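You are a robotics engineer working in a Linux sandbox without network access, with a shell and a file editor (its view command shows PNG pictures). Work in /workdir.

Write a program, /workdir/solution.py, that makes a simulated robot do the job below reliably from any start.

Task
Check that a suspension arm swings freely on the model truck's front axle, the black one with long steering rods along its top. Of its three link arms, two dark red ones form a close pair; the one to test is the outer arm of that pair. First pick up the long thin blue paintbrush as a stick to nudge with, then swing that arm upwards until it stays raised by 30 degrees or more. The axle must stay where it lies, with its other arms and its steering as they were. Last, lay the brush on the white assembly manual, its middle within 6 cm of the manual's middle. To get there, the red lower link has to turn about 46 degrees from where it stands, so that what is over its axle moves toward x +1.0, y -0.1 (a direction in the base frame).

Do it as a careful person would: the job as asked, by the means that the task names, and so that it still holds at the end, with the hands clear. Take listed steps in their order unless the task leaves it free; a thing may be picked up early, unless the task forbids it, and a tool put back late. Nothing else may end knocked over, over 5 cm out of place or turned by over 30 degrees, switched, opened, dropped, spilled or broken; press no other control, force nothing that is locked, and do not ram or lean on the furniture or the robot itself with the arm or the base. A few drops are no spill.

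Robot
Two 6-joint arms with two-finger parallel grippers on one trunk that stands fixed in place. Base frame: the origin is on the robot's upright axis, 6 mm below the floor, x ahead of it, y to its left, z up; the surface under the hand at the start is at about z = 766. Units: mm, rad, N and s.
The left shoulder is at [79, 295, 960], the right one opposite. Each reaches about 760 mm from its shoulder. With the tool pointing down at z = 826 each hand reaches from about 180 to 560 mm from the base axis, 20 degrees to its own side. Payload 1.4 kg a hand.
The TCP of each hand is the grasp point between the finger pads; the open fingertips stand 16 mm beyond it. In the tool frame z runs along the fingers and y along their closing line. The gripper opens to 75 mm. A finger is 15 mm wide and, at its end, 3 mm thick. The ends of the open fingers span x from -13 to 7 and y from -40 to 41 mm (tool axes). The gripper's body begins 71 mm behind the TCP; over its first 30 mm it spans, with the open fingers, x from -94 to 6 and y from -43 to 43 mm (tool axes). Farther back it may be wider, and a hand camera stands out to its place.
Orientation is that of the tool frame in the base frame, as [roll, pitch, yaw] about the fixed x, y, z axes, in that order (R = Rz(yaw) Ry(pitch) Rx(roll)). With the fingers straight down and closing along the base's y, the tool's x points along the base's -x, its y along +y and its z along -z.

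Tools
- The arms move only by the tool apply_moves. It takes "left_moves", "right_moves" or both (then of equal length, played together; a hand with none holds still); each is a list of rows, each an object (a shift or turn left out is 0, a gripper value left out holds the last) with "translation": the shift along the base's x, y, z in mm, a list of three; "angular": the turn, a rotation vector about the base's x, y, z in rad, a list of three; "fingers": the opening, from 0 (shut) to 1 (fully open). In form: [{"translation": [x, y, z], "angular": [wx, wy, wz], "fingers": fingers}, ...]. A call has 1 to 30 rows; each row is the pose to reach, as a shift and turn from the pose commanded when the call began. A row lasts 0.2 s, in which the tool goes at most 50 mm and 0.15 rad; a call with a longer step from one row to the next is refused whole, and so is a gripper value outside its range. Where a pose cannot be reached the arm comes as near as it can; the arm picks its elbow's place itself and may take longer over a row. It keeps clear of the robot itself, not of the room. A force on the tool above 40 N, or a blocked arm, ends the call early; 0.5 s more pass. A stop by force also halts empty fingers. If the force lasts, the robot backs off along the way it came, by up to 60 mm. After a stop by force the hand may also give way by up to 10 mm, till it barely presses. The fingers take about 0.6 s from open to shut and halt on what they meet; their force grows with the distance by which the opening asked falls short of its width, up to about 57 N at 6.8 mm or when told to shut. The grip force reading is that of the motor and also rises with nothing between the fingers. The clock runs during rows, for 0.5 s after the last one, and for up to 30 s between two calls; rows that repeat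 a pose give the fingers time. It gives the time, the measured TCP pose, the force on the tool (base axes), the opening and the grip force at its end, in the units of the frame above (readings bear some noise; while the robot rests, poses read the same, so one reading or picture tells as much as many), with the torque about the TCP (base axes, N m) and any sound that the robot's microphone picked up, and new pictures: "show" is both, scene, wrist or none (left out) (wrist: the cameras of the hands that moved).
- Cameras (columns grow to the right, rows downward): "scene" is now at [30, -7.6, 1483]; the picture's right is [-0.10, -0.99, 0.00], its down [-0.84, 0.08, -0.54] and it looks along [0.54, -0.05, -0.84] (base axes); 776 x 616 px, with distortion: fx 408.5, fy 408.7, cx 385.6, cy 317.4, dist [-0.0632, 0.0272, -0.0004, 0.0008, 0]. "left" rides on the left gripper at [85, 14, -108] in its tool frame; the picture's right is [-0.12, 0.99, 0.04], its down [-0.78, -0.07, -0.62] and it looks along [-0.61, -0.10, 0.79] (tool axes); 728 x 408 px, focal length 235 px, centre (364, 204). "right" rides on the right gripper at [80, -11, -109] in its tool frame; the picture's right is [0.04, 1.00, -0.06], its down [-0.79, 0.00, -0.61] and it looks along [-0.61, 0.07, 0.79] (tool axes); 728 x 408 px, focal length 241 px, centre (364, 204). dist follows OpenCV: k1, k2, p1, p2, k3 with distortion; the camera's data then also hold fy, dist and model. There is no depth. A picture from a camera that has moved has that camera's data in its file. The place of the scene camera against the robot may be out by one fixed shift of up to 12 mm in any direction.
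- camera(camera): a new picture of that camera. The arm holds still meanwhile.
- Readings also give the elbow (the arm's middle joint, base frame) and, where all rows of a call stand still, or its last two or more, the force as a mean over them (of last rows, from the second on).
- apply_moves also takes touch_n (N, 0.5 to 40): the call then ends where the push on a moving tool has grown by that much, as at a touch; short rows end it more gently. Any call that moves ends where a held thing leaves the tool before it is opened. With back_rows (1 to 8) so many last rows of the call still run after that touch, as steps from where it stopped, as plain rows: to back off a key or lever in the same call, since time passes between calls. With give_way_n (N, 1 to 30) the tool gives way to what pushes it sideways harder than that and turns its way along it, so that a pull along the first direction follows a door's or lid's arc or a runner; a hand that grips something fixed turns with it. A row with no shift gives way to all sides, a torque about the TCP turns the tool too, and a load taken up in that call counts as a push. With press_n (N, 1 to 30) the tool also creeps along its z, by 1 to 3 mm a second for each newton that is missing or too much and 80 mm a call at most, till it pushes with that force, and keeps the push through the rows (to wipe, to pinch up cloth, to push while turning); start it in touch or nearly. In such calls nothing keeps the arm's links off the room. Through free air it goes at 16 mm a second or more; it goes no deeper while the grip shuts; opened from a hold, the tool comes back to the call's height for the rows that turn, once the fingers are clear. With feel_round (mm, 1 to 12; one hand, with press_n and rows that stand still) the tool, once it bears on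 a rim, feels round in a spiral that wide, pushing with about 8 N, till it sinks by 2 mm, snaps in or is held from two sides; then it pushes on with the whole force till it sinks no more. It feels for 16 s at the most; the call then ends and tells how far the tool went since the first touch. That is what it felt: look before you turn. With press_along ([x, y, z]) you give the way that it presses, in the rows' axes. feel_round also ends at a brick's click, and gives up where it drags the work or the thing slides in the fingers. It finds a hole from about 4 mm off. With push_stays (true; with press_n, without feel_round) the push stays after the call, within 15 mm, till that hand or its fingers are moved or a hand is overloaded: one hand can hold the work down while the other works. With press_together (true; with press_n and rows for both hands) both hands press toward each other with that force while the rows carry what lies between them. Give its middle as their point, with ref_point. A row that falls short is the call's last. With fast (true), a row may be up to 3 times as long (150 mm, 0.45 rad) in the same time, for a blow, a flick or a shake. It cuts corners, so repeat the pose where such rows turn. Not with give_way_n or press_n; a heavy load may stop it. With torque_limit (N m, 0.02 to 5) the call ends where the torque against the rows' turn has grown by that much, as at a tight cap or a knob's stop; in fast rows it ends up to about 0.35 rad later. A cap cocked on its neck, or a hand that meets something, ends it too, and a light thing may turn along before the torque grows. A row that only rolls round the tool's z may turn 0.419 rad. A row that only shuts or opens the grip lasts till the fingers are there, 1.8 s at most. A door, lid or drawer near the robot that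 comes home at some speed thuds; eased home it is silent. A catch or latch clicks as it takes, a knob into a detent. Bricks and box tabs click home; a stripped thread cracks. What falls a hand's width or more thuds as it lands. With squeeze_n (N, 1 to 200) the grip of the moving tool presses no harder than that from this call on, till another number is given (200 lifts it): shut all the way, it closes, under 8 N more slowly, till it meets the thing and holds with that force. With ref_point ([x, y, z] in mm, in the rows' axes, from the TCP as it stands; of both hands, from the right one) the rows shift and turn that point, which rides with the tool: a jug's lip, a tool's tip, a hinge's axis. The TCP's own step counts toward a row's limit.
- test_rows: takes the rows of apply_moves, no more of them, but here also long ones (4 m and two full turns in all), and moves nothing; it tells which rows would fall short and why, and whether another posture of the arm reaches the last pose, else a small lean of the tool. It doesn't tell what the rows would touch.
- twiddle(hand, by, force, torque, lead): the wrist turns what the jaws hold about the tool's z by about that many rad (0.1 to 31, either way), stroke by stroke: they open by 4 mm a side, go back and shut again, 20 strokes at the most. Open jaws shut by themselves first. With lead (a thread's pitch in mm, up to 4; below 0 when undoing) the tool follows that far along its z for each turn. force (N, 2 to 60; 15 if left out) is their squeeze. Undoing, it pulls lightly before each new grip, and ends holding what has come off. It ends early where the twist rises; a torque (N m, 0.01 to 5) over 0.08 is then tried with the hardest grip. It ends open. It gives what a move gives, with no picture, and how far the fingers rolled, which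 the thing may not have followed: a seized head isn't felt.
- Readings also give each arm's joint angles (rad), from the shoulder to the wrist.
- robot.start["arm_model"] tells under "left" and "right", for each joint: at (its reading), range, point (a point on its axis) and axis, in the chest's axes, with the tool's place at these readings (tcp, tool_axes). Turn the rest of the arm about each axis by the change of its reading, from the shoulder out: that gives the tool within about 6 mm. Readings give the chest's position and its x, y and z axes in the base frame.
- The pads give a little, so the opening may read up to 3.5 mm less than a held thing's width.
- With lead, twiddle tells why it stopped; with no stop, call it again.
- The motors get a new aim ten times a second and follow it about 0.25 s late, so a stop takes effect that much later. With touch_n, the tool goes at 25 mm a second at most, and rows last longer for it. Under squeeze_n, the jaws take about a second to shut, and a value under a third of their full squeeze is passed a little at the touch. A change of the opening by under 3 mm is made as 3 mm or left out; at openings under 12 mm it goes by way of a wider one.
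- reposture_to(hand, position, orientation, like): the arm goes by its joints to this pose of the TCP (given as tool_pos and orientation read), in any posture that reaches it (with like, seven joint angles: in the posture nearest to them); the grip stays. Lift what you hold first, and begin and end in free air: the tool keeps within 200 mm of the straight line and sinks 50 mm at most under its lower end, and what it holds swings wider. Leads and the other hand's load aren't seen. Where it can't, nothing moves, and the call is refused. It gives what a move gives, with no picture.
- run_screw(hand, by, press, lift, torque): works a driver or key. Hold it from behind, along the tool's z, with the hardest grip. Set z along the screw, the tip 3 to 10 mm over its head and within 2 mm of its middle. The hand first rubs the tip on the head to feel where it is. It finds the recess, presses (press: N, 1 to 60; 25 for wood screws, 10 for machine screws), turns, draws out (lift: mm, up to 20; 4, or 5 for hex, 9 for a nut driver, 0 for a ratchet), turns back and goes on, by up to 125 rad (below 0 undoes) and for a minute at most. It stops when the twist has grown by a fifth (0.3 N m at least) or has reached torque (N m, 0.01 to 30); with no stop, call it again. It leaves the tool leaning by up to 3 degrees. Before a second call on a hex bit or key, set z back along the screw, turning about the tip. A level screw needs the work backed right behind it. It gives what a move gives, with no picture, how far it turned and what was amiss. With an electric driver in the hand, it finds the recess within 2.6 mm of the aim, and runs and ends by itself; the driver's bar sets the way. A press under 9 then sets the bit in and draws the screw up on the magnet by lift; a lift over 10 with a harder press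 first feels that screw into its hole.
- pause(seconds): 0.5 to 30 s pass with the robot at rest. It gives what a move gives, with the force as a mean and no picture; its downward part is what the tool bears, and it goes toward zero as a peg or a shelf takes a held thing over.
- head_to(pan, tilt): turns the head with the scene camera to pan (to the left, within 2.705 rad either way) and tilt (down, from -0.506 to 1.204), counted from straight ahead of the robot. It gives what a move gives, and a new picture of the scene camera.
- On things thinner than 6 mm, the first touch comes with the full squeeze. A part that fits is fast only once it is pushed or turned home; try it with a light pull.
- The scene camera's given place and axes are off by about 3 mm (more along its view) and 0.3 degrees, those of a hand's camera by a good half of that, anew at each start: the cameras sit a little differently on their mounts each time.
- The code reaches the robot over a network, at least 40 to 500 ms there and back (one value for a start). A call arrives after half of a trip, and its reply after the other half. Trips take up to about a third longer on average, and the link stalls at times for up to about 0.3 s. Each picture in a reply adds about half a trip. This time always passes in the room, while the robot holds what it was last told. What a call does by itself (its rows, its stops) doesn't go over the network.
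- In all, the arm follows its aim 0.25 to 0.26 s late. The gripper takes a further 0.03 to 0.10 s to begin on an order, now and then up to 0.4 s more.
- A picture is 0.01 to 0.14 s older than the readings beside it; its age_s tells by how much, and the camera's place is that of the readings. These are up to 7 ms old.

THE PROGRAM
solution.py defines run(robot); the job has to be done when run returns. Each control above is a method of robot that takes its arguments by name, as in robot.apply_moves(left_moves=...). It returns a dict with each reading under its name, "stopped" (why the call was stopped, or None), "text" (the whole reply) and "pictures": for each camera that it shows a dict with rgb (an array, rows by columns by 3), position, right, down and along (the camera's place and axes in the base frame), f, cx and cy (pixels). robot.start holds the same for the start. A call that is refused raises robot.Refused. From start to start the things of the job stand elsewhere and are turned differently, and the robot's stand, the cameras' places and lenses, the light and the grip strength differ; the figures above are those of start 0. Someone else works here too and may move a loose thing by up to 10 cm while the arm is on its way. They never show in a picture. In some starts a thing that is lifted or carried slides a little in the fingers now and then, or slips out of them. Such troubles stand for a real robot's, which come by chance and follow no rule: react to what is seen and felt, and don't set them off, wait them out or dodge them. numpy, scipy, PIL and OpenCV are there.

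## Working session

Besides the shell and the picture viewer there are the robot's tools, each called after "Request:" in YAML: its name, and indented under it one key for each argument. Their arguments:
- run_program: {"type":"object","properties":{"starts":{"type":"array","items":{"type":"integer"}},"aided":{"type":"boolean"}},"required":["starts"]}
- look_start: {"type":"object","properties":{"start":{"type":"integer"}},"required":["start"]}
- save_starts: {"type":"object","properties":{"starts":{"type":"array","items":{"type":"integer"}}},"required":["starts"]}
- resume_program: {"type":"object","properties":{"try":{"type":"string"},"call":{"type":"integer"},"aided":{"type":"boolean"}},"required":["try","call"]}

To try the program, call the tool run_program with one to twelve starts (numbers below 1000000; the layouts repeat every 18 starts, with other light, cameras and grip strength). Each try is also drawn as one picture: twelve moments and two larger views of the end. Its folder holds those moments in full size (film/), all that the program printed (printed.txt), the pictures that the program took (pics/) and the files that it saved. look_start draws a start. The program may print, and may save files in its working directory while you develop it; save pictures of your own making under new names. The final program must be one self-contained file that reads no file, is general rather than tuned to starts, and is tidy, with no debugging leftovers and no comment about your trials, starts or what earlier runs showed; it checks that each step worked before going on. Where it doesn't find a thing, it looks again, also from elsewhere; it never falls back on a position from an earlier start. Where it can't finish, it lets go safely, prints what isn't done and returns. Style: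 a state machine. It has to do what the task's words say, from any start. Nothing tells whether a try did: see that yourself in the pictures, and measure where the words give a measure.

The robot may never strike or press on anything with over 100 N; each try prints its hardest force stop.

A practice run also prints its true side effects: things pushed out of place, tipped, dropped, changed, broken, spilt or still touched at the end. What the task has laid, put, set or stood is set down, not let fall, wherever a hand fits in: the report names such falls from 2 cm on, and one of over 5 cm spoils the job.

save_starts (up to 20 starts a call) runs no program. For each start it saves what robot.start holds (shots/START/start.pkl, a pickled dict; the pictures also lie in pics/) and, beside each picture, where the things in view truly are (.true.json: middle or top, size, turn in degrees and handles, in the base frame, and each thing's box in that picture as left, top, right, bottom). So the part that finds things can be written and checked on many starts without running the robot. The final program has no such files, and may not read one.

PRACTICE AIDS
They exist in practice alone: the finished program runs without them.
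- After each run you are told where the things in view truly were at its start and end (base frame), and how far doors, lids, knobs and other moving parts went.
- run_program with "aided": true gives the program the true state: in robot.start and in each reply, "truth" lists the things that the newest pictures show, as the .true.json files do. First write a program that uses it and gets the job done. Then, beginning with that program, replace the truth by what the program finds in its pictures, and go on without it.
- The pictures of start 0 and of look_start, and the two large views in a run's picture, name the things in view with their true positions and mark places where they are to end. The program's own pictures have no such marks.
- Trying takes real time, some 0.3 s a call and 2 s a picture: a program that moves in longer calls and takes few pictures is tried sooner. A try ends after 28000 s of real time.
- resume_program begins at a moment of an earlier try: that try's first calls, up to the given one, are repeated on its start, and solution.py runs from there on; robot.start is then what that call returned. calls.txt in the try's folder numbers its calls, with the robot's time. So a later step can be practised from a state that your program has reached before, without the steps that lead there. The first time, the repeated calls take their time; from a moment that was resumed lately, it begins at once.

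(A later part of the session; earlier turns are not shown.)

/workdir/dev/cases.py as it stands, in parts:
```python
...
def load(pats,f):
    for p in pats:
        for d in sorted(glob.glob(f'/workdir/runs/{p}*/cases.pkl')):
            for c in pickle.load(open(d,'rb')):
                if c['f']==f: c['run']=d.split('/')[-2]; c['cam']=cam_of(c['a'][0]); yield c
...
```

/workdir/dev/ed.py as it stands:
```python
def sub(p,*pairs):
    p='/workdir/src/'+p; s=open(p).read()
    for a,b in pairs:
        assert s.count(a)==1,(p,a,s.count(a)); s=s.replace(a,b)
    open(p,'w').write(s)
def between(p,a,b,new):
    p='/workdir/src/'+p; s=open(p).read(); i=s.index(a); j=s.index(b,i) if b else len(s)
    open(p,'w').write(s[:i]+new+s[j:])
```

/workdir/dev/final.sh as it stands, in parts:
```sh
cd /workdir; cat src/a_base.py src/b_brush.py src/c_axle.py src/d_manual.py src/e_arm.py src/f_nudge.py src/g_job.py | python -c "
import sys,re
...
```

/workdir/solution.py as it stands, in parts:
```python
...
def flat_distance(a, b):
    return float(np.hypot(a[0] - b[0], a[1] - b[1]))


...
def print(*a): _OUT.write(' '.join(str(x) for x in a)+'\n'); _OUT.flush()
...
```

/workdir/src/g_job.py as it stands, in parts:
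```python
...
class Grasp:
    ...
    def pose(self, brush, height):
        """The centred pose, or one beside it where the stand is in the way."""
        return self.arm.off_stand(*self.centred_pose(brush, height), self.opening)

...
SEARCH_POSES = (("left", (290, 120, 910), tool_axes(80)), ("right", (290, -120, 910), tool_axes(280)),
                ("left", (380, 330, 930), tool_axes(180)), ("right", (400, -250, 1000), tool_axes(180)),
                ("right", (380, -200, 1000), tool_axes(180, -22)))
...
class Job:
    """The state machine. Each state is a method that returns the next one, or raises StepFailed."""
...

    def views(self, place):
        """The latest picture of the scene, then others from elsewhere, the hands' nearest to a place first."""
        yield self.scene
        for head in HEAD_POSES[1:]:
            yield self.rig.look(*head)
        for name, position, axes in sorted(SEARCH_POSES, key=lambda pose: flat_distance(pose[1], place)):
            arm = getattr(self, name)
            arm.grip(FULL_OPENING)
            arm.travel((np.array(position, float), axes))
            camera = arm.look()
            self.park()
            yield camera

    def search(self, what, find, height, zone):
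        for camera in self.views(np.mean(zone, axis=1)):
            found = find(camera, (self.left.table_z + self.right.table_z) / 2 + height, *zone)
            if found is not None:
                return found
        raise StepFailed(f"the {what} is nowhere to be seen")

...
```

Request:
run_program:
  starts: [36,240,241]
  aided: true

```text
start 36: the program ran to its end; ended at 67 s after 26 calls; force stops 0; side effects: none; picture: runs/045_start36/film.png
truly, at the start (base frame, mm): grease brush middle [238.0, -121.0, 771.0], turned -77.0 degrees; red lower link middle [504.0, 266.0, 774.0], turned to -0.8 degrees (shut 0.0, open 53.0); assembly manual middle [487.0, -194.0, 769.0], turned -97.0 degrees; link bracket middle [495.0, -40.0, 771.0], turned 5.0 degrees; manual page middle [487.0, -194.0, 772.0], its own corners [[362.0, -71.0, 773.0], [336.0, -284.0, 772.0], [612.0, -318.0, 772.0], [638.0, -104.0, 773.0]], 100% lying open; front lower link middle [503.0, 204.0, 781.0], turned to -0.6 degrees (shut 0.0, open 45.0); red upper link middle [505.0, 241.0, 784.0], turned to -0.6 degrees (shut 0.0, open 55.0); drag link middle [569.0, 197.0, 815.0], turned to 0.4 degrees (shut 0.0, open -70.0); loop strap length middle [557.0, 2.0, 823.0], turned to -0.0 degrees (shut 0.0, open 75.0); loop strap length middle [555.0, 8.0, 818.0], turned to -0.0 degrees (shut 0.0, open 75.0); tie rod middle [574.0, 215.0, 810.0], turned to -0.0 degrees (shut 0.0, open 33.0); loop strap length middle [553.0, 11.0, 809.0], turned to -0.1 degrees (shut 0.0, open 75.0); loop strap length middle [552.0, 11.0, 798.0], turned to -0.1 degrees (shut 0.0, open 75.0); front axle middle [562.0, 218.0, 784.0], turned 84.0 degrees; left steering knuckle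 middle [559.0, 132.0, 787.0], turned to 0.0 degrees (shut 0.0, open 32.0); loop strap length middle [551.0, 11.0, 786.0], turned to -0.0 degrees (shut 0.0, open 75.0)
truly, at the end (base frame, mm): grease brush middle [238.0, -121.0, 771.0], turned -77.0 degrees; red lower link middle [504.0, 266.0, 774.0], turned to -0.8 degrees (shut 0.0, open 53.0); assembly manual middle [487.0, -194.0, 769.0], turned -97.0 degrees; radio transmitter middle [409.0, -702.0, 874.0], turned -66.0 degrees; receiver box middle [464.0, -559.0, 792.0], turned -69.0 degrees; steering wheel middle [381.0, -744.0, 913.0], turned to -0.0 degrees (shut 0.0, open 35.0); servo horn middle [563.0, -476.0, 809.0], turned to 25.0 degrees (shut 0.0, open 90.0); spare servo middle [554.0, -476.0, 785.0], turned -36.0 degrees; red upper link middle [505.0, 241.0, 784.0], turned to -0.6 degrees (shut 0.0, open 55.0); right front stub shaft middle [577.0, 320.0, 783.0], turned to 0.0 degrees (shut 0.0, open 360.0); right steering knuckle middle [576.0, 303.0, 787.0], turned to 0.0 degrees (shut 0.0, open 32.0); tool case middle [608.0, 431.0, 776.0], turned -99.0 degrees; pack lead middle [566.0, -616.0, 770.0]; tool case lid middle [606.0, 428.0, 772.0], turned to 0.2 degrees (shut 0.0, open 100.0); teal pack's plug middle [586.0, -577.0, 770.0], turned -173.0 degrees; front lower link middle [503.0, 204.0, 781.0], turned to -0.6 degrees (shut 0.0, open 45.0)
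truly, parts that move: red lower link turns from 0 (shut) to 53 (open) degrees: -0.8 at the start, -0.8 to -0.8 on the way, -0.8 at the end; front lower link turns from 0 (shut) to 45 (open) degrees: -0.6 at the start, -0.6 to -0.6 on the way, -0.6 at the end; red upper link turns from 0 (shut) to 55 (open) degrees: -0.6 at the start, -0.6 to -0.6 on the way, -0.6 at the end; drag link turns from 0 (shut) to -70 (open) degrees: 0.4 at the start, 0.4 to 0.4 on the way, 0.4 at the end; loop strap length turns from 0 (shut) to 75 (open) degrees: -0 at the start, -0 to -0 on the way, -0 at the end; loop strap length turns from 0 (shut) to 75 (open) degrees: -0 at the start, -0 to -0 on the way, -0 at the end; tie rod turns from 0 (shut) to 33 (open) degrees: -0 at the start, -0 to -0 on the way, -0 at the end; loop strap length turns from 0 (shut) to 75 (open) degrees: -0.1 at the start, -0.1 to -0.1 on the way, -0.1 at the end

start 240: the program ran to its end; ended at 73 s after 26 calls; force stops 0; side effects: none; picture: runs/045_start240/film.png
truly, at the start (base frame, mm): grease brush middle [351.0, 73.0, 760.0], turned 26.0 degrees; red lower link middle [446.0, 369.0, 764.0], turned to -0.8 degrees (shut 0.0, open 53.0); assembly manual middle [582.0, -114.0, 758.0], turned -175.0 degrees; red upper link middle [453.0, 345.0, 773.0], turned to -0.6 degrees (shut 0.0, open 55.0); front lower link middle [459.0, 309.0, 770.0], turned to -0.6 degrees (shut 0.0, open 45.0); drag link middle [525.0, 316.0, 805.0], turned to 0.4 degrees (shut 0.0, open -70.0); tie rod middle [526.0, 335.0, 800.0], turned to -0.0 degrees (shut 0.0, open 33.0); front axle middle [514.0, 335.0, 774.0], turned 97.0 degrees; right steering knuckle middle [509.0, 421.0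, 777.0], turned to 0.0 degrees (shut 0.0, open 32.0); servo plug middle [493.0, 234.0, 760.0], turned -9.0 degrees; left steering knuckle middle [529.0, 250.0, 777.0], turned to 0.0 degrees (shut 0.0, open 32.0); link bracket middle [492.0, 95.0, 761.0], turned 6.0 degrees; servo lead middle [497.0, 176.0, 760.0]; loop strap length middle [555.0, 123.0, 812.0], turned to -0.0 degrees (shut 0.0, open 75.0); loop strap length middle [552.0, 128.0, 807.0], turned to -0.0 degrees (shut 0.0, open 75.0); loop strap length middle [550.0, 130.0, 798.0], turned to -0.1 degrees (shut 0.0, open 75.0)
truly, at the end (base frame, mm): grease brush middle [351.0, 73.0, 760.0], turned 26.0 degrees; red lower link middle [446.0, 369.0, 764.0], turned to -0.8 degrees (shut 0.0, open 53.0); assembly manual middle [582.0, -114.0, 758.0], turned -175.0 degrees; steering wheel middle [489.0, -591.0, 903.0], turned to -0.0 degrees (shut 0.0, open 35.0); red upper link middle [453.0, 345.0, 773.0], turned to -0.6 degrees (shut 0.0, open 55.0); throttle trigger middle [516.0, -625.0, 858.0], turned to -0.0 degrees (shut 0.0, open 22.0); right front stub shaft middle [507.0, 437.0, 773.0], turned to 0.0 degrees (shut 0.0, open 360.0); right steering knuckle middle [509.0, 421.0, 777.0], turned to 0.0 degrees (shut 0.0, open 32.0); front lower link middle [459.0, 309.0, 770.0], turned to -0.6 degrees (shut 0.0, open 45.0); radio transmitter middle [536.0, -610.0, 863.0], turned -144.0 degrees; tool case middle [497.0, 602.0, 765.0], turned -94.0 degrees; tool case lid middle [496.0, 600.0, 761.0], turned to 0.2 degrees (shut 0.0, open 100.0); hex bit middle [521.0, 549.0, 769.0], turned 86.0 degrees; hex bit middle [521.0, 560.0, 769.0], turned 86.0 degrees; tie rod middle [526.0, 335.0, 800.0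], turned to -0.0 degrees (shut 0.0, open 33.0); hex bit middle [520.0, 572.0, 769.0], turned 86.0 degrees
truly, parts that move: red lower link turns from 0 (shut) to 53 (open) degrees: -0.8 at the start, -0.8 to -0.8 on the way, -0.8 at the end; red upper link turns from 0 (shut) to 55 (open) degrees: -0.6 at the start, -0.6 to -0.6 on the way, -0.6 at the end; front lower link turns from 0 (shut) to 45 (open) degrees: -0.6 at the start, -0.6 to -0.6 on the way, -0.6 at the end; drag link turns from 0 (shut) to -70 (open) degrees: 0.4 at the start, 0.4 to 0.4 on the way, 0.4 at the end; tie rod turns from 0 (shut) to 33 (open) degrees: -0 at the start, -0 to -0 on the way, -0 at the end; right steering knuckle turns from 0 (shut) to 32 (open) degrees: 0 at the start, 0 to 0 on the way, 0 at the end; left steering knuckle turns from 0 (shut) to 32 (open) degrees: 0 at the start, 0 to 0 on the way, 0 at the end; loop strap length turns from 0 (shut) to 75 (open) degrees: -0 at the start, -0 to -0 on the way, -0 at the end

start 241: the program ran to its end; ended at 71 s after 26 calls; force stops 0; side effects: none; picture: runs/045_start241/film.png
truly, at the start (base frame, mm): grease brush middle [183.0, 44.0, 757.0], turned 113.0 degrees; red lower link middle [493.0, 282.0, 760.0], turned to -0.8 degrees (shut 0.0, open 53.0); assembly manual middle [537.0, -230.0, 755.0], turned 86.0 degrees; red upper link middle [495.0, 257.0, 769.0], turned to -0.6 degrees (shut 0.0, open 55.0); front lower link middle [493.0, 220.0, 767.0], turned to -0.7 degrees (shut 0.0, open 45.0); loop strap middle [526.0, 31.0, 798.0], turned to -0.0 degrees (shut 0.0, open 75.0); link bracket middle [502.0, -51.0, 757.0], turned -29.0 degrees; loop strap length middle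 [532.0, 41.0, 805.0], turned to -0.0 degrees (shut 0.0, open 75.0); drag link middle [559.0, 214.0, 801.0], turned to 0.4 degrees (shut 0.0, open -70.0); hex bit middle [472.0, 383.0, 765.0], turned 23.0 degrees; hook strap middle [563.0, 8.0, 830.0], turned to -0.0 degrees (shut 0.0, open 75.0); tie rod middle [564.0, 232.0, 796.0], turned to -0.0 degrees (shut 0.0, open 33.0); hook strap length middle [560.0, 13.0, 815.0], turned to -0.0 degrees (shut 0.0, open 75.0); hex bit middle [483.0, 388.0, 765.0], turned 23.0 degrees; hook strap length middle [556.0, 20.0, 798.0], turned to -0.0 degrees (shut 0.0, open 75.0); front axle middle [553.0, 235.0, 770.0], turned 85.0 degrees
truly, at the end (base frame, mm): grease brush middle [183.0, 44.0, 757.0], turned 113.0 degrees; red lower link middle [493.0, 282.0, 760.0], turned to -0.8 degrees (shut 0.0, open 53.0); assembly manual middle [537.0, -230.0, 755.0], turned 86.0 degrees; bind button middle [462.0, -556.0, 770.0], slid to -0.0 (shut 0.0, open 2.0); hex bit middle [472.0, 383.0, 765.0], turned 23.0 degrees; receiver box middle [473.0, -529.0, 778.0], turned -134.0 degrees; hex bit middle [483.0, 388.0, 765.0], turned 23.0 degrees; hex bit middle [493.0, 394.0, 765.0], turned 23.0 degrees; servo horn middle [520.0, -411.0, 795.0], turned to 25.0 degrees (shut 0.0, open 90.0); radio transmitter middle [444.0, -703.0, 859.0], turned -156.0 degrees; tool case middle [509.0, 429.0, 762.0], turned -157.0 degrees; tool case lid middle [506.0, 428.0, 757.0], turned to 0.2 degrees (shut 0.0, open 100.0); hex bit middle [505.0, 397.0, 765.0], turned 23.0 degrees; spare servo middle [511.0, -410.0, 771.0], turned -47.0 degrees; hex bit middle [515.0, 402.0, 765.0], turned 23.0 degrees; hex bit middle [526.0, 406.0, 765.0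], turned 23.0 degrees
truly, parts that move: red lower link turns from 0 (shut) to 53 (open) degrees: -0.8 at the start, -0.8 to -0.8 on the way, -0.8 at the end; red upper link turns from 0 (shut) to 55 (open) degrees: -0.6 at the start, -0.6 to -0.6 on the way, -0.6 at the end; front lower link turns from 0 (shut) to 45 (open) degrees: -0.7 at the start, -0.7 to -0.7 on the way, -0.7 at the end; loop strap turns from 0 (shut) to 75 (open) degrees: -0 at the start, -0 to -0 on the way, -0 at the end; loop strap length turns from 0 (shut) to 75 (open) degrees: -0 at the start, -0 to -0 on the way, -0 at the end; drag link turns from 0 (shut) to -70 (open) degrees: 0.4 at the start, 0.4 to 0.4 on the way, 0.4 at the end; hook strap turns from 0 (shut) to 75 (open) degrees: -0 at the start, -0 to -0 on the way, -0 at the end; tie rod turns from 0 (shut) to 33 (open) degrees: -0 at the start, -0 to -0 on the way, -0 at the end
```

```bash
cd /workdir && grep VIEW runs/045_*/out.txt | cut -c6-; cat src/c_axle.py src/f_nudge.py
```

```text
045_start240/out.txt:VIEW [  30.2    0.1 1482.8] manual 14 brush 6 axle 11
045_start240/out.txt:VIEW [  33.3   24.5 1490.7] manual 11 brush 6 axle 11
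045_start240/out.txt:VIEW [  33.3  -24.5 1490.7] manual 11 brush 6 axle 10
045_start240/out.txt:VIEW [  48.    -0.2 1508.3] manual 11 brush 5 axle 9
045_start240/out.txt:VIEW [ 316.3 -258.  1110.9] manual None brush 28 axle None
045_start240/out.txt:VIEW [ 259.5 -210.3 1070.6] manual 7 brush 32 axle None
045_start240/out.txt:VIEW [ 314.6 -200.8 1019.1] manual None brush None axle None
045_start240/out.txt:VIEW [ 317.8  199.4 1020.2] manual 53 brush 15 axle None
045_start240/out.txt:VIEW [ 295.7  340.3 1042.5] manual 14 brush 7 axle 17
045_start241/out.txt:VIEW [  30.2   -0.1 1482.8] manual 12 brush 10 axle 14
045_start241/out.txt:VIEW [  33.2   24.5 1490.6] manual 11 brush 10 axle 15
045_start241/out.txt:VIEW [  33.2  -24.5 1490.6] manual 12 brush 10 axle 14
045_start241/out.txt:VIEW [  48.2    0.1 1508.6] manual 10 brush None axle 15
045_start241/out.txt:VIEW [ 323.  -256.  1107.3] manual 18 brush None axle 22
045_start241/out.txt:VIEW [ 269.9 -207.4 1073.1] manual None brush None axle None
045_start241/out.txt:VIEW [ 311.8 -192.7 1018.2] manual None brush 12 axle None
045_start241/out.txt:VIEW [ 309.4  204.5 1017.7] manual 139 brush 53 axle None
045_start241/out.txt:VIEW [ 293.8  335.1 1039.3] manual None brush None axle 5
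045_start36/out.txt:VIEW [  30.2    0.1 1482.8] manual 11 brush 11 axle 8
045_start36/out.txt:VIEW [  33.1   24.6 1490.5] manual 11 brush 12 axle 8
045_start36/out.txt:VIEW [  33.2  -24.4 1490.5] manual 11 brush 11 axle 6
045_start36/out.txt:VIEW [  48.2   -0.1 1508.6] manual 11 brush 12 axle 8
045_start36/out.txt:VIEW [ 313.3 -254.7 1112.6] manual 8 brush None axle 27
045_start36/out.txt:VIEW [ 262.2 -202.2 1073.6] manual None brush None axle 35
045_start36/out.txt:VIEW [ 307.1 -200.4 1018. ] manual None brush 8 axle 23
045_start36/out.txt:VIEW [ 316.3  197.9 1015.1] manual None brush 24 axle None
045_start36/out.txt:VIEW [ 297.5  340.8 1037.3] manual None brush None axle 22

# --------------------------------------------------------------------------- seeing the axle
# The axle's frame: origin on the table under the tested link's hinge, x from the link's free end
# toward the axle tube, y along the hinge away from the other links, z up.

HINGE = np.array([0.0, 0.0, 7.0])
LINK_RANGE = -4.0, 54.0                                             # degrees, from the table to its stop
OUTER_RED = np.array([[-15.5, 0.8, 7.4], [-59.5, 2.9, 8.5]])        # the red part of the tested link, lying down
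INNER_RED = np.array([[-17.0, -27.9, 25.1], [-51.5, -22.1, 16.8]])
BLACK_LINK = np.array([[-14.0, -73.0, 9.5], [-68.0, -49.3, 19.0]])
AXLE_TUBE = np.array([[16.5, 50.0, 17.0], [16.5, -129.0, 17.0]])
STEERING_RODS = np.array([[23.0, 40.0, 46.0], [23.0, -119.0, 46.0]])
BRASS_COVER = np.array([24.0, -40.0, 29.0])


@dataclass
class Axle:
    """Where the axle's frame lies, and by how many degrees the tested link is raised."""
    origin: np.ndarray
    axes: np.ndarray
    raised: float = 0.0

    def world(self, points):
        return self.origin + np.asarray(points, float) @ self.axes.T

    def local(self, points):
        return (np.asarray(points, float) - self.origin) @ self.axes


def swung(points, degrees):
    """Points of the tested link once it is raised by that much."""
    return HINGE + (np.asarray(points, float) - HINGE) @ turn([0, np.radians(degrees), 0]).T


def redness(rgb):
    red, green, blue = np.moveaxis(rgb, -1, 0)
    return np.maximum(red - 1.25 * green - 0.5 * np.abs(green - blue), 0.0)


def match_axle(camera, covers, yaws, raised):
    """Of the axles with their brass cover at these places and so turned, the one that fits the picture best."""
    smooth = cv2.GaussianBlur(camera.rgb, (0, 0), 0.7)
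    grey = smooth.mean(axis=2)
    layers = np.dstack([grey, np.minimum(3 * redness(smooth) / (grey + 15), 1.0)])
    rods = [(swung(OUTER_RED, raised), 8), (INNER_RED, 8), (BLACK_LINK, 8), (STEERING_RODS, 11), (AXLE_TUBE, 14)]
    lines = []
    for rod, clear in rods:
        side = unit(np.cross(rod[1] - rod[0], UP)) * clear
        lines += [np.linspace(*rod, 8) + offset for offset in (0, side, -side)]
    best, best_score = None, -np.inf
    for yaw in yaws:
        axes = turn(UP * np.radians(yaw))
        points = covers[:, None] + (np.concatenate(lines) - BRASS_COVER) @ axes.T
        shape = (len(covers), len(rods), 3, 8)
        grey, red = np.moveaxis(camera.sample(points, layers).reshape(*shape, 2), -1, 0)
        in_view = camera.sees(points).reshape(shape)[:, :, 0]
        contrast = (grey[:, :, 1:] - grey[:, :, :1]) / (grey[:, :, 1:] + grey[:, :, :1] + 30)
        dark = (contrast.mean(axis=2) + contrast.min(axis=2)) / 2
        tint = red[:, :2, 0] - red[:, :2, 1:].max(axis=2)
        score = (dark * in_view).mean(axis=2).sum(axis=1) + 0.5 * (tint * in_view[:, :2]).mean(axis=2).sum(axis=1)
        if score.max() > best_score:
            best_score = float(score.max())
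            best = Axle(covers[score.argmax()] - axes @ BRASS_COVER, axes, raised)
    return best, best_score


def around(point, reach, step):
    """A level square of points about a point."""
    steps = np.arange(-reach, reach + 0.1, step)
    return grid(point, heading(0), steps, heading(90), steps).reshape(-1, 3)


def search_axle(camera, guess, reach):
    """The best match within `reach` of a guess, and its score."""
    for span, step, yaws in ((reach, 3.0, np.arange(-12, 13, 3)), (3.0, 1.0, np.arange(-3, 4))):
        guess, score = match_axle(camera, around(guess.world(BRASS_COVER), span, step),
                                  azimuth(guess.axes[:, 0]) + yaws, guess.raised)
    return guess, score


def find_axle(camera, table_z, x_range, y_range, raised=0.0):
    """The axle with steering rods and red links, among all things with a brass cover; None if there is none."""
    points = level_grid(x_range, y_range, table_z + BRASS_COVER[2], 2.0)
    red, green, blue = np.moveaxis(cv2.GaussianBlur(camera.sample(points), (0, 0), 1.0), -1, 0)
    brass = (np.minimum(red, green) > 1.25 * blue + 10) & (green > 0.62 * red) & (red > 0.95 * green)
    best, best_score = None, 1.0
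    for blob in blobs(brass, 12):
        if len(blob[0]) < 500:
            rough, _ = match_axle(camera, around(points[blob].mean(axis=0), 9, 3), np.arange(0, 360, 3), raised)
            axle, score = search_axle(camera, rough, 3.0)
            if score > best_score:
                best, best_score = axle, score
    return best


def align_reds(camera, guess, reach, swing):
    """The guess shifted across the view (mm) and with its link swung (degrees), so that both red links lie on red."""
    red = redness(cv2.GaussianBlur(camera.rgb, (0, 0), 1.2))
    red = cv2.GaussianBlur(red / (red + 8), (0, 0), 1.5)
    steps = np.arange(-reach, reach + 0.1)
    shifts = grid(np.zeros(3), camera.axes[:, 0], steps, camera.axes[:, 1], steps).reshape(-1, 3)
    best, best_score = guess, -np.inf
    for raised in np.unique(np.clip(guess.raised + np.arange(-swing, swing + 1, 2), *LINK_RANGE)):
        rods = np.vstack([np.linspace(*swung(OUTER_RED, raised), 20), np.linspace(*INNER_RED, 16)])
        points = shifts[:, None] + guess.world(rods)
        score = (camera.sample(points, red) * camera.sees(points)).sum(axis=1)
        score -= 0.1 * np.linalg.norm(shifts, axis=1) + 0.01 * abs(raised - guess.raised)
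        if score.max() > best_score:
            best, best_score = Axle(guess.origin + shifts[score.argmax()], guess.axes, raised), score.max()
    return best


def distance_to(pixels, first, last):
    """How far pixels are from the line between two others."""
    part = np.clip((pixels - first) @ (last - first) / np.sum((last - first) ** 2), 0, 1)
    return np.linalg.norm(pixels - first - part[..., None] * (last - first), axis=-1)


def red_ends(camera, rod, other):
    """The pixels at the two ends of the red link that is near `rod` rather than `other`, and which are true ends."""
    first, last = camera.project(rod)
    scale = np.linalg.norm(camera.project(rod.mean(axis=0) + camera.axes[:, 0]) - camera.project(rod.mean(axis=0)))
    length = np.linalg.norm(last - first)
    if not (0.4 < scale < 5 and 12 < length < 300):
        return None
    along = (last - first) / length
    side = np.array([-along[1], along[0]])
    steps, across = np.arange(-16 * scale, length + 16 * scale, 0.5), np.arange(-10 * scale, 10 * scale, 0.5)
    pixels = grid(first, along, steps, side, across).astype(np.float32)
    rgb = cv2.remap(camera.rgb, pixels[..., 0], pixels[..., 1], cv2.INTER_LINEAR)
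    smooth, on_brush = cv2.GaussianBlur(rgb, (0, 0), 1.2), blueness(rgb) > 0.2 * (rgb[..., 2] + 20)
    nearer = distance_to(pixels, first, last) < distance_to(pixels, *camera.project(other))
    red = redness(smooth) * nearer
    coloured = np.percentile(red.max(axis=1), 75) > 9
    if not coloured:           # a link that faces away from the light shows only as a dark line on the mat
        dark = ridges(-np.log(smooth[..., 2] + 20), 1, 2 * int(10 * scale) + 1) * nearer * ~on_brush
        red += 8 * np.maximum(dark - 0.4, 0) * ((steps > 0) & (steps < length))[:, None]
    level = np.percentile(red.max(axis=1), 75)
    patches = list(blobs(red > max(0.3 * level, 1.5), 60)) if level > 2.5 else []
    if not patches:
        return None
    rows, columns = max(patches, key=lambda patch: red[patch].sum())
    line = np.polyfit(steps[rows], across[columns], 1, w=np.sqrt(red[rows, columns]))
    on_rod = np.abs(across - np.polyval(line, steps)[:, None]) < 2.5 * scale
    profile = (red * on_rod).sum(axis=1)
    run = longest_run(profile > 0.5 * np.median(profile[np.unique(rows)]), gap=int(20 * scale))
    if run is None or steps[run[1]] - steps[run[0]] < 0.4 * length:
        return None
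    ends, whole = [], []
    for index, outward in zip(run, (-0.25, 0.25)):
        step = steps[index] + outward
        end = first + along * step + side * np.polyval(line, step)
        inside = np.all(end > 3 * scale) and np.all(end < np.array(camera.rgb.shape[1::-1]) - 3 * scale)
        behind_brush = (on_brush & on_rod)[max(index - 6, 0):index + 7].any()
        ends.append(end)
        whole.append(inside and coloured and not behind_brush and 2 < index < len(steps) - 3)
    return np.array(ends), np.array(whole)


def fit_axle(camera, guess, shift_doubt, turn_doubt, swing_doubt, need_both=False):
    """Fit the axle to the red links in a close picture. The doubts (mm, degrees) weigh the guess."""
    aligned = align_reds(camera, guess, min(4 * shift_doubt, 16), round(1.5 * swing_doubt))
    rods = aligned.world(swung(OUTER_RED, aligned.raised)), aligned.world(INNER_RED)
    outer = red_ends(camera, *rods)
    inner = red_ends(camera, *rods[::-1]) if camera.sees(rods[1], 10).all() else None
    if outer is None or (need_both and inner is None):
        return None
    pivot = OUTER_RED.mean(axis=0)
    doubts = np.r_[[shift_doubt] * 3, turn_doubt, turn_doubt, 2 * turn_doubt, swing_doubt]

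    def changed(change):
        axes = guess.axes @ turn(np.radians(change[3:6]))
        return Axle(guess.world(pivot) + change[:3] - axes @ pivot, axes, guess.raised + change[6])

    def misses(change, trusted):
        axle, result = changed(change), [change / doubts, 3.0 * (1 - np.ravel(trusted))]
        for seen, rod, trust in zip((outer, inner), (swung(OUTER_RED, axle.raised), INNER_RED), (trusted, 1)):
            if seen is not None:
                ends, whole = seen
                expected = camera.project(axle.world(rod))
                along, miss = unit(expected[1] - expected[0]), (expected - ends) / 0.5
                result += [miss @ along * whole * trust, miss @ [-along[1], along[0]]]
        return np.concatenate(result)

    # In dim light the red's ends may be misread, so the fit may leave them out at a price.
    fit = min((least_squares(misses, np.zeros(7), args=(trusted,)) for trusted in itertools.product((1, 0), repeat=2)),
              key=lambda fit: fit.cost)
    seen = changed(fit.x)
    return seen if fit.cost < 25 and LINK_RANGE[0] - 3 < seen.raised < LINK_RANGE[1] + 5 else None


def measure_axle(camera, guess):
    """The axle and its link's angle in a close picture of both red links, or None."""
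    rough, seen = guess, None
    for reach, angles in ((45, (0, 23, 46)), (0, range(0, 55, 3))):
        rough, score = max((search_axle(camera, replace(rough, raised=raised), reach) for raised in angles),
                           key=lambda match: match[1])
    if score < 1.3:
        return None
    if guess.raised < 3 and rough.raised < 10:         # most likely the link still lies on the table
        seen = fit_axle(camera, replace(rough, raised=0.0), 12.0, 3.0, 1.0, need_both=True)
    return seen or fit_axle(camera, rough, 12.0, 3.0, 6.0, need_both=True)


# --------------------------------------------------------------------------- nudging the link

LEVER = 53.0                   # how far from the hinge the brush goes under the link
LINK_SIDE = 2.6                # the link's y there
OVERLAP = 6.0                  # how far the point is to go past the link's middle
POINT_RADIUS = 1.5
TOUCH_DISTANCE = 3.9           # between the middle lines of the link and the point when they touch
DIP = 5.0
RIM_HEIGHT = 23.0              # what the brush and the fingers clear beside the axle
CLEAR_HEIGHT = 95.0            # above the raised link
PRESS_ANGLE = 23.0             # degrees by which the table makes the brush pivot, so that it surely touches
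LIGHT_SQUEEZE = 10.0           # N; under it the brush pivots easily in the pads
RAISE_TO, RAISED_ENOUGH = 46.0, 35.0           # degrees; the job asks for 30


def cluttered(camera, axle, points):
    """Where something lies on the white mat about the axle, for a grid of points."""
    mat = np.percentile(camera.sample(level_grid((-40, 140), (-120, 60), 0, 6) + axle.origin).mean(axis=2), 80)
    return (camera.sample(points).mean(axis=2) < 0.4 * mat) & (axle.local(points)[..., 0] > -80)


def ways_in(camera, axle, stick_out):
    """Directions (axle frame) and slopes at which the brush clears what lies beside the link, the freest first."""
    spot = np.array([-LEVER, LINK_SIDE, 3.0])
    steps = np.arange(16.0, stick_out + 36.0)
    ways = []
    for direction in range(240, 276, 5):
        lane = grid(spot, -heading(direction), steps, heading(direction + 90), np.arange(-6.0, 6.1, 2.0))
        taken = cluttered(camera, axle, axle.world(lane)).any(axis=1)
        free = steps[taken.argmax()] if taken.any() else steps[-1]
        slope = np.degrees(np.arctan2(RIM_HEIGHT, free + OVERLAP))
        if free < stick_out + 25:
            slope = max(slope, np.degrees(np.arcsin((RIM_HEIGHT + 7) / stick_out)))
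        ways.append((free - 0.4 * abs(direction - 270), direction, float(np.clip(slope, 20, 31))))
    return [way[1:] for way in sorted(ways, reverse=True)]


class AxleView:
    """Keeps the tool's pose in the axle's frame: readings carry it along, the hand's pictures correct it."""

    def __init__(self, arm, axle):
        self.arm, self.frame, self.raised = arm, axle.axes, axle.raised
        self.shift, self.twist = -at_height(axle.origin, arm.table_z) @ axle.axes, np.eye(3)
        self.direction = 270

    @property
    def position(self):
        return self.arm.position @ self.frame + self.shift

    @property
    def axes(self):
        return self.twist @ self.frame.T @ self.arm.axes

    def for_arm(self, position, axes):
        return self.frame @ (position - self.shift), self.frame @ self.twist.T @ axes

    def picture(self):
        """A new picture, with the camera told in the tool frame."""
        return self.arm.look().in_frame(*self.arm.pose)

    def from_axle(self, camera):
        return camera.in_frame(-self.axes.T @ self.position, self.axes.T)

    def accept(self, seen):
        self.shift = self.shift + seen.local(self.position) - self.position
        self.twist, self.raised = seen.axes.T @ self.twist, seen.raised

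    def lookout(self, offset=(0, 0, 0)):
        """The arm's pose over the axle tube from which its camera sees the red links beside the fingers."""
        mount = self.arm.mount
        ray = mount.ray((mount.centre[0], 85))
        axes = tool_axes(self.direction, -20 - np.degrees(np.arctan2(ray[0], ray[2])), -16)
        eye = np.add((15, -15, 15), offset) - 235 * axes @ ray
        return self.for_arm(eye - axes @ mount.position, axes)

    def survey(self):
        """From above, measure where the axle lies and how far the link is raised."""
        for offset in ((0, 0, 0), (20, -20, 5), (-25, 15, 10), (-100, -10, 10)):
            pose = self.lookout(offset)
            if self.arm.room(*pose) > 0:
                self.arm.move(pose, speed=120)
                guess = Axle(np.zeros(3), np.eye(3), self.raised)
                seen = measure_axle(self.from_axle(self.picture()), guess)
                if seen is not None:
                    self.accept(seen)
                    return self.raised
        raise StepFailed("the hand's camera does not find the red links")


class Nudge(AxleView):
    """Guides the point of the held brush under the link and lifts it, by the hand's own camera.

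    The brush pivots in the pads under a light push, so lowering the hand keeps its point down on the table.
    """

    def __init__(self, arm, axle, slant):
        super().__init__(arm, axle)
        self.aim_axes, self.low_slope = self.axes, 0.0
        self.slant, self.stick_out, self.side = slant, 0.0, 0.0
        self.measure_point(self.picture())

    @property
    def point(self):
        return self.position + self.axes @ self.point_in_tool(self.slant)

    @property
    def slope(self):
        return self.slant - np.degrees(np.arcsin(self.axes[2, 0]))

    def point_in_tool(self, slant):
        return GRIP_POINT + self.stick_out * slanting(slant) + [0.0, self.side, 0.0]

    def keep_above_table(self):
        while self.point[2] < POINT_RADIUS and self.slant > -30:
            self.slant -= 0.2

    def measure_point(self, camera, near_link=False):
        """See how far the point sticks out, unless the link may be hiding it."""
        pixel = held_point(camera, self.slant)
        if pixel is None:
            raise StepFailed("the brush's point does not stick out of the fingers")
        if near_link:
            view = self.from_axle(camera)
            rod = swung(OUTER_RED, self.raised)
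            if abs(unit(np.cross(view.ray(pixel), rod[1] - rod[0])) @ (view.position - rod[0])) < 6:
                return
        normal, ray = slanting(self.slant + 90), camera.ray(pixel)
        point = camera.position + ray * ((GRIP_POINT - camera.position) @ normal) / (ray @ normal)
        self.stick_out, self.side = (point - GRIP_POINT) @ slanting(self.slant), point[1]
        if self.stick_out < 42 or not camera.sees(point + 4 * slanting(self.slant)):
            raise StepFailed("the brush has slid too far in the fingers")

    def observe(self, doubts=(2.0, 0.6, 0.1), swing=0.0):
        """Correct the pose by a picture; `swing` is the angle by which the link has presumably been moved."""
        camera = self.picture()
        view, guess = self.from_axle(camera), Axle(np.zeros(3), np.eye(3), self.raised + swing)
        seen = fit_axle(view, guess, *doubts) or fit_axle(view, guess, 5.0, 2.5, 8.0)
        if seen is None:
            raise StepFailed("the link is not where it should be")
        self.accept(seen)
        self.keep_above_table()
        self.measure_point(camera, near_link=self.point[2] < self.beside_link()[2] + 10)

    def pose(self, point, slope=None):
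        """The arm's pose that brings the brush's point to a place; with `slope`, pressed down to that slope."""
        slant = self.slant if slope is None else slope + np.degrees(np.arcsin(self.aim_axes[2, 0]))
        return self.for_arm(point - self.aim_axes @ self.point_in_tool(slant), self.aim_axes)

    def go(self, *poses, **options):
        self.arm.move(*poses, **options)
        if not self.arm.holding:
            raise StepFailed("the brush has slipped out of the fingers")
        self.keep_above_table()

    def face(self, direction, slope):
        """Take this way in for the brush, and tell whether the arm can work from it."""
        self.direction, self.low_slope = direction, slope
        self.aim_axes = tool_axes(direction, max(self.slant - slope - PRESS_ANGLE, -36.0))
        poses = self.lookout(), self.pose((-LEVER, -OVERLAP, 0), slope), self.pose((-30, -OVERLAP, 50), slope)
        return all(self.arm.room(*pose) > 0.06 for pose in poses)

    def beside_link(self):
        return swung(HINGE + [-LEVER, LINK_SIDE + 10, 1.3], self.raised)

    def land(self):
        """Set the point on the table beside the link.

        The camera cannot tell how far off the point is, so the point comes in along its line of sight.
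        """
        spot = self.beside_link()
        back = self.aim_axes @ unit(self.arm.mount.position - self.point_in_tool(self.slant))
        hover = spot + 45 * back + [0, -8, 5]
        self.go(self.pose(at_height(hover, max(hover[2], 75))), self.pose(hover), speed=80)
        self.observe(doubts=(5.0, 2.0, 0.1))
        self.go(self.pose(spot + 20 * back), speed=40)
        self.arm.grip(0, LIGHT_SQUEEZE)
        self.observe()
        ground, slope = at_height(spot, POINT_RADIUS) - heading(90), self.low_slope + 3
        arc = [self.pose(spot, between) for between in np.linspace(self.slope, slope, 4)]
        self.go(*arc, self.pose(ground, slope), speed=25, touching=True)
        self.observe()
        if self.slope > slope + 2.5:           # the soft arm has given way instead of the brush
            self.go(self.pose(ground, slope - min(self.slope - slope, 8.0)), speed=25, touching=True)
            self.observe()

    def deepest(self):
        """The y to which the point can slide along the table before the sloping brush wedges against the link."""
        slope = np.radians(self.slope)
        depth = ((self.beside_link()[2] - POINT_RADIUS) * np.cos(slope) - TOUCH_DISTANCE) / max(np.sin(slope), 0.1)
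        return LINK_SIDE - np.clip(depth, 1.5, OVERLAP)

    def slide_under(self):
        """Slide the point along the table under the link, as the hand sinks a little more."""
        x, link_at, lag = self.beside_link()[0], self.shift[1], 0.0
        for _ in range(10):
            _, y, z = self.point
            if y < max(self.deepest() + 1.5, LINK_SIDE - OVERLAP / 2):
                return
            if self.shift[1] - link_at > 8:
                raise StepFailed("the brush pushes the link aside")
            if y > LINK_SIDE and z > max(self.beside_link()[2] - TOUCH_DISTANCE, 4.0):     # too high to pass under
                y, sinking = max(y, LINK_SIDE + 7), 3.0
            else:
                y = max(self.deepest(), min(y - 5.5, LINK_SIDE + 2)) - lag
                sinking = np.clip(self.slope - self.low_slope, 0.7, 2.0)
            self.go(self.pose((x, y, POINT_RADIUS), self.slope - sinking), speed=18, touching=True)
            lag = np.clip(self.point[1] - y, 0.0, 4.0)
            self.observe()
        raise StepFailed("the brush does not get under the link")

    def lift(self):
        """Carry the link up along its arc, a stretch at a time.

        Where the point has to go farther in, it first dips clear of the link, so as not to push the axle aside.
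        """
        start = self.raised
        lever = -self.point[0] / np.cos(np.radians(start))

        def under_link(angle, y, dip=0.0):
            return self.pose((-lever * np.cos(np.radians(max(angle, start))), y,
                              POINT_RADIUS + lever * np.sin(np.radians(angle)) - dip))

        self.arm.grip(0)
        for _ in range(8):
            _, y, z = self.point
            angle = np.degrees(np.arcsin(np.clip((z - POINT_RADIUS) / lever, 0.0, 0.9)))
            if self.raised > RAISE_TO - 4:
                return
            if self.raised < angle - 12:
                raise StepFailed("the link does not follow the brush")
            way, goal = [], angle + np.clip(0.55 * (RAISE_TO - self.raised), 2.5, 15.0)
            if y > LINK_SIDE - 0.6 * OVERLAP and z > DIP + POINT_RADIUS and self.raised < RAISED_ENOUGH:
                way = [under_link(angle, y, DIP), under_link(angle, LINK_SIDE - OVERLAP, DIP)]
                y = LINK_SIDE - OVERLAP
            self.go(*way, *[under_link(between, y) for between in np.linspace(angle, goal, 4)[1:]], speed=25)
            self.observe(doubts=(2.0, 0.6, 8.0), swing=max(goal - max(angle, start), 0.0))

    def withdraw(self):
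        """Draw the point out sideways, so that it can rise without touching the link, and rise."""
        x, y, z = self.point
        if z < self.beside_link()[2] + 10:
            y = max(y, LINK_SIDE + 16)
            self.arm.move(self.pose((x - 3, y, max(z - 2, 3.0))), speed=30, touching=True)
        self.arm.move(self.pose((x - 10, y, CLEAR_HEIGHT)), speed=80)

    def attempt(self):
        """Slide under the link and lift it once. The hand always ends clear of the link."""
        try:
            self.land()
            self.slide_under()
            self.lift()
        finally:
            self.arm.grip(0)
            self.withdraw()
```

```bash
cd /workdir && python - <<'E'
import sys; sys.path.insert(0,'dev')
from ed import sub
sub('g_job.py',
('''    def views(self, place):
        """The latest picture of the scene, then others from elsewhere, the hands' nearest to a place first."""
''','''    def views(self, zone):
        """The latest picture of the scene, then others with the head turned, then the hands' from over the zone."""
'''),
("""        for name, position, axes in sorted(SEARCH_POSES, key=lambda pose: flat_distance(pose[1], place)):
""","""        near = [pose for pose in SEARCH_POSES if zone[1][0] < pose[1][1] < zone[1][1]]
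        for name, position, axes in sorted(near, key=lambda pose: flat_distance(pose[1], np.mean(zone, axis=1))):
"""),
("for camera in self.views(np.mean(zone, axis=1)):","for camera in self.views(zone):"),
)
E
bash dev/final.sh && cp solution.py dev/final_v3.py && rm -rf dev/src_v3 && cp -r src dev/src_v3 && python - <<'E'
import sys,pickle,numpy as np
sys.path.insert(0,'/workdir'); import solution as M
LOG=pickle.load(open('/workdir/runs/045_start36/log.pkl','rb'))
class R: start=LOG[0][2]
j=M.Job(R); j.park=lambda:None; j.rig.look=lambda *h:h
for a in (j.left,j.right):
    a.grip=lambda o:None; a.travel=lambda p,a=a:setattr(a,'last',p[0]); a.look=lambda a=a:(a.name,a.last.tolist())
for z in (M.MANUAL_ZONE,M.AXLE_ZONE,M.BRUSH_ZONE): print(list(j.views(z))[4:])
E
md5sum solution.py
```

```text
used once: []
lines 1438 long []
[]
[('right', [400.0, -250.0, 1000.0]), ('right', [380.0, -200.0, 1000.0]), ('right', [290.0, -120.0, 910.0])]
[('left', [380.0, 330.0, 930.0]), ('left', [290.0, 120.0, 910.0]), ('right', [290.0, -120.0, 910.0]), ('right', [380.0, -200.0, 1000.0]), ('right', [400.0, -250.0, 1000.0])]
[('left', [290.0, 120.0, 910.0]), ('right', [290.0, -120.0, 910.0]), ('right', [380.0, -200.0, 1000.0]), ('left', [380.0, 330.0, 930.0]), ('right', [400.0, -250.0, 1000.0])]
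b531558c70a7878e963af5cc4f6393f5  solution.py
```

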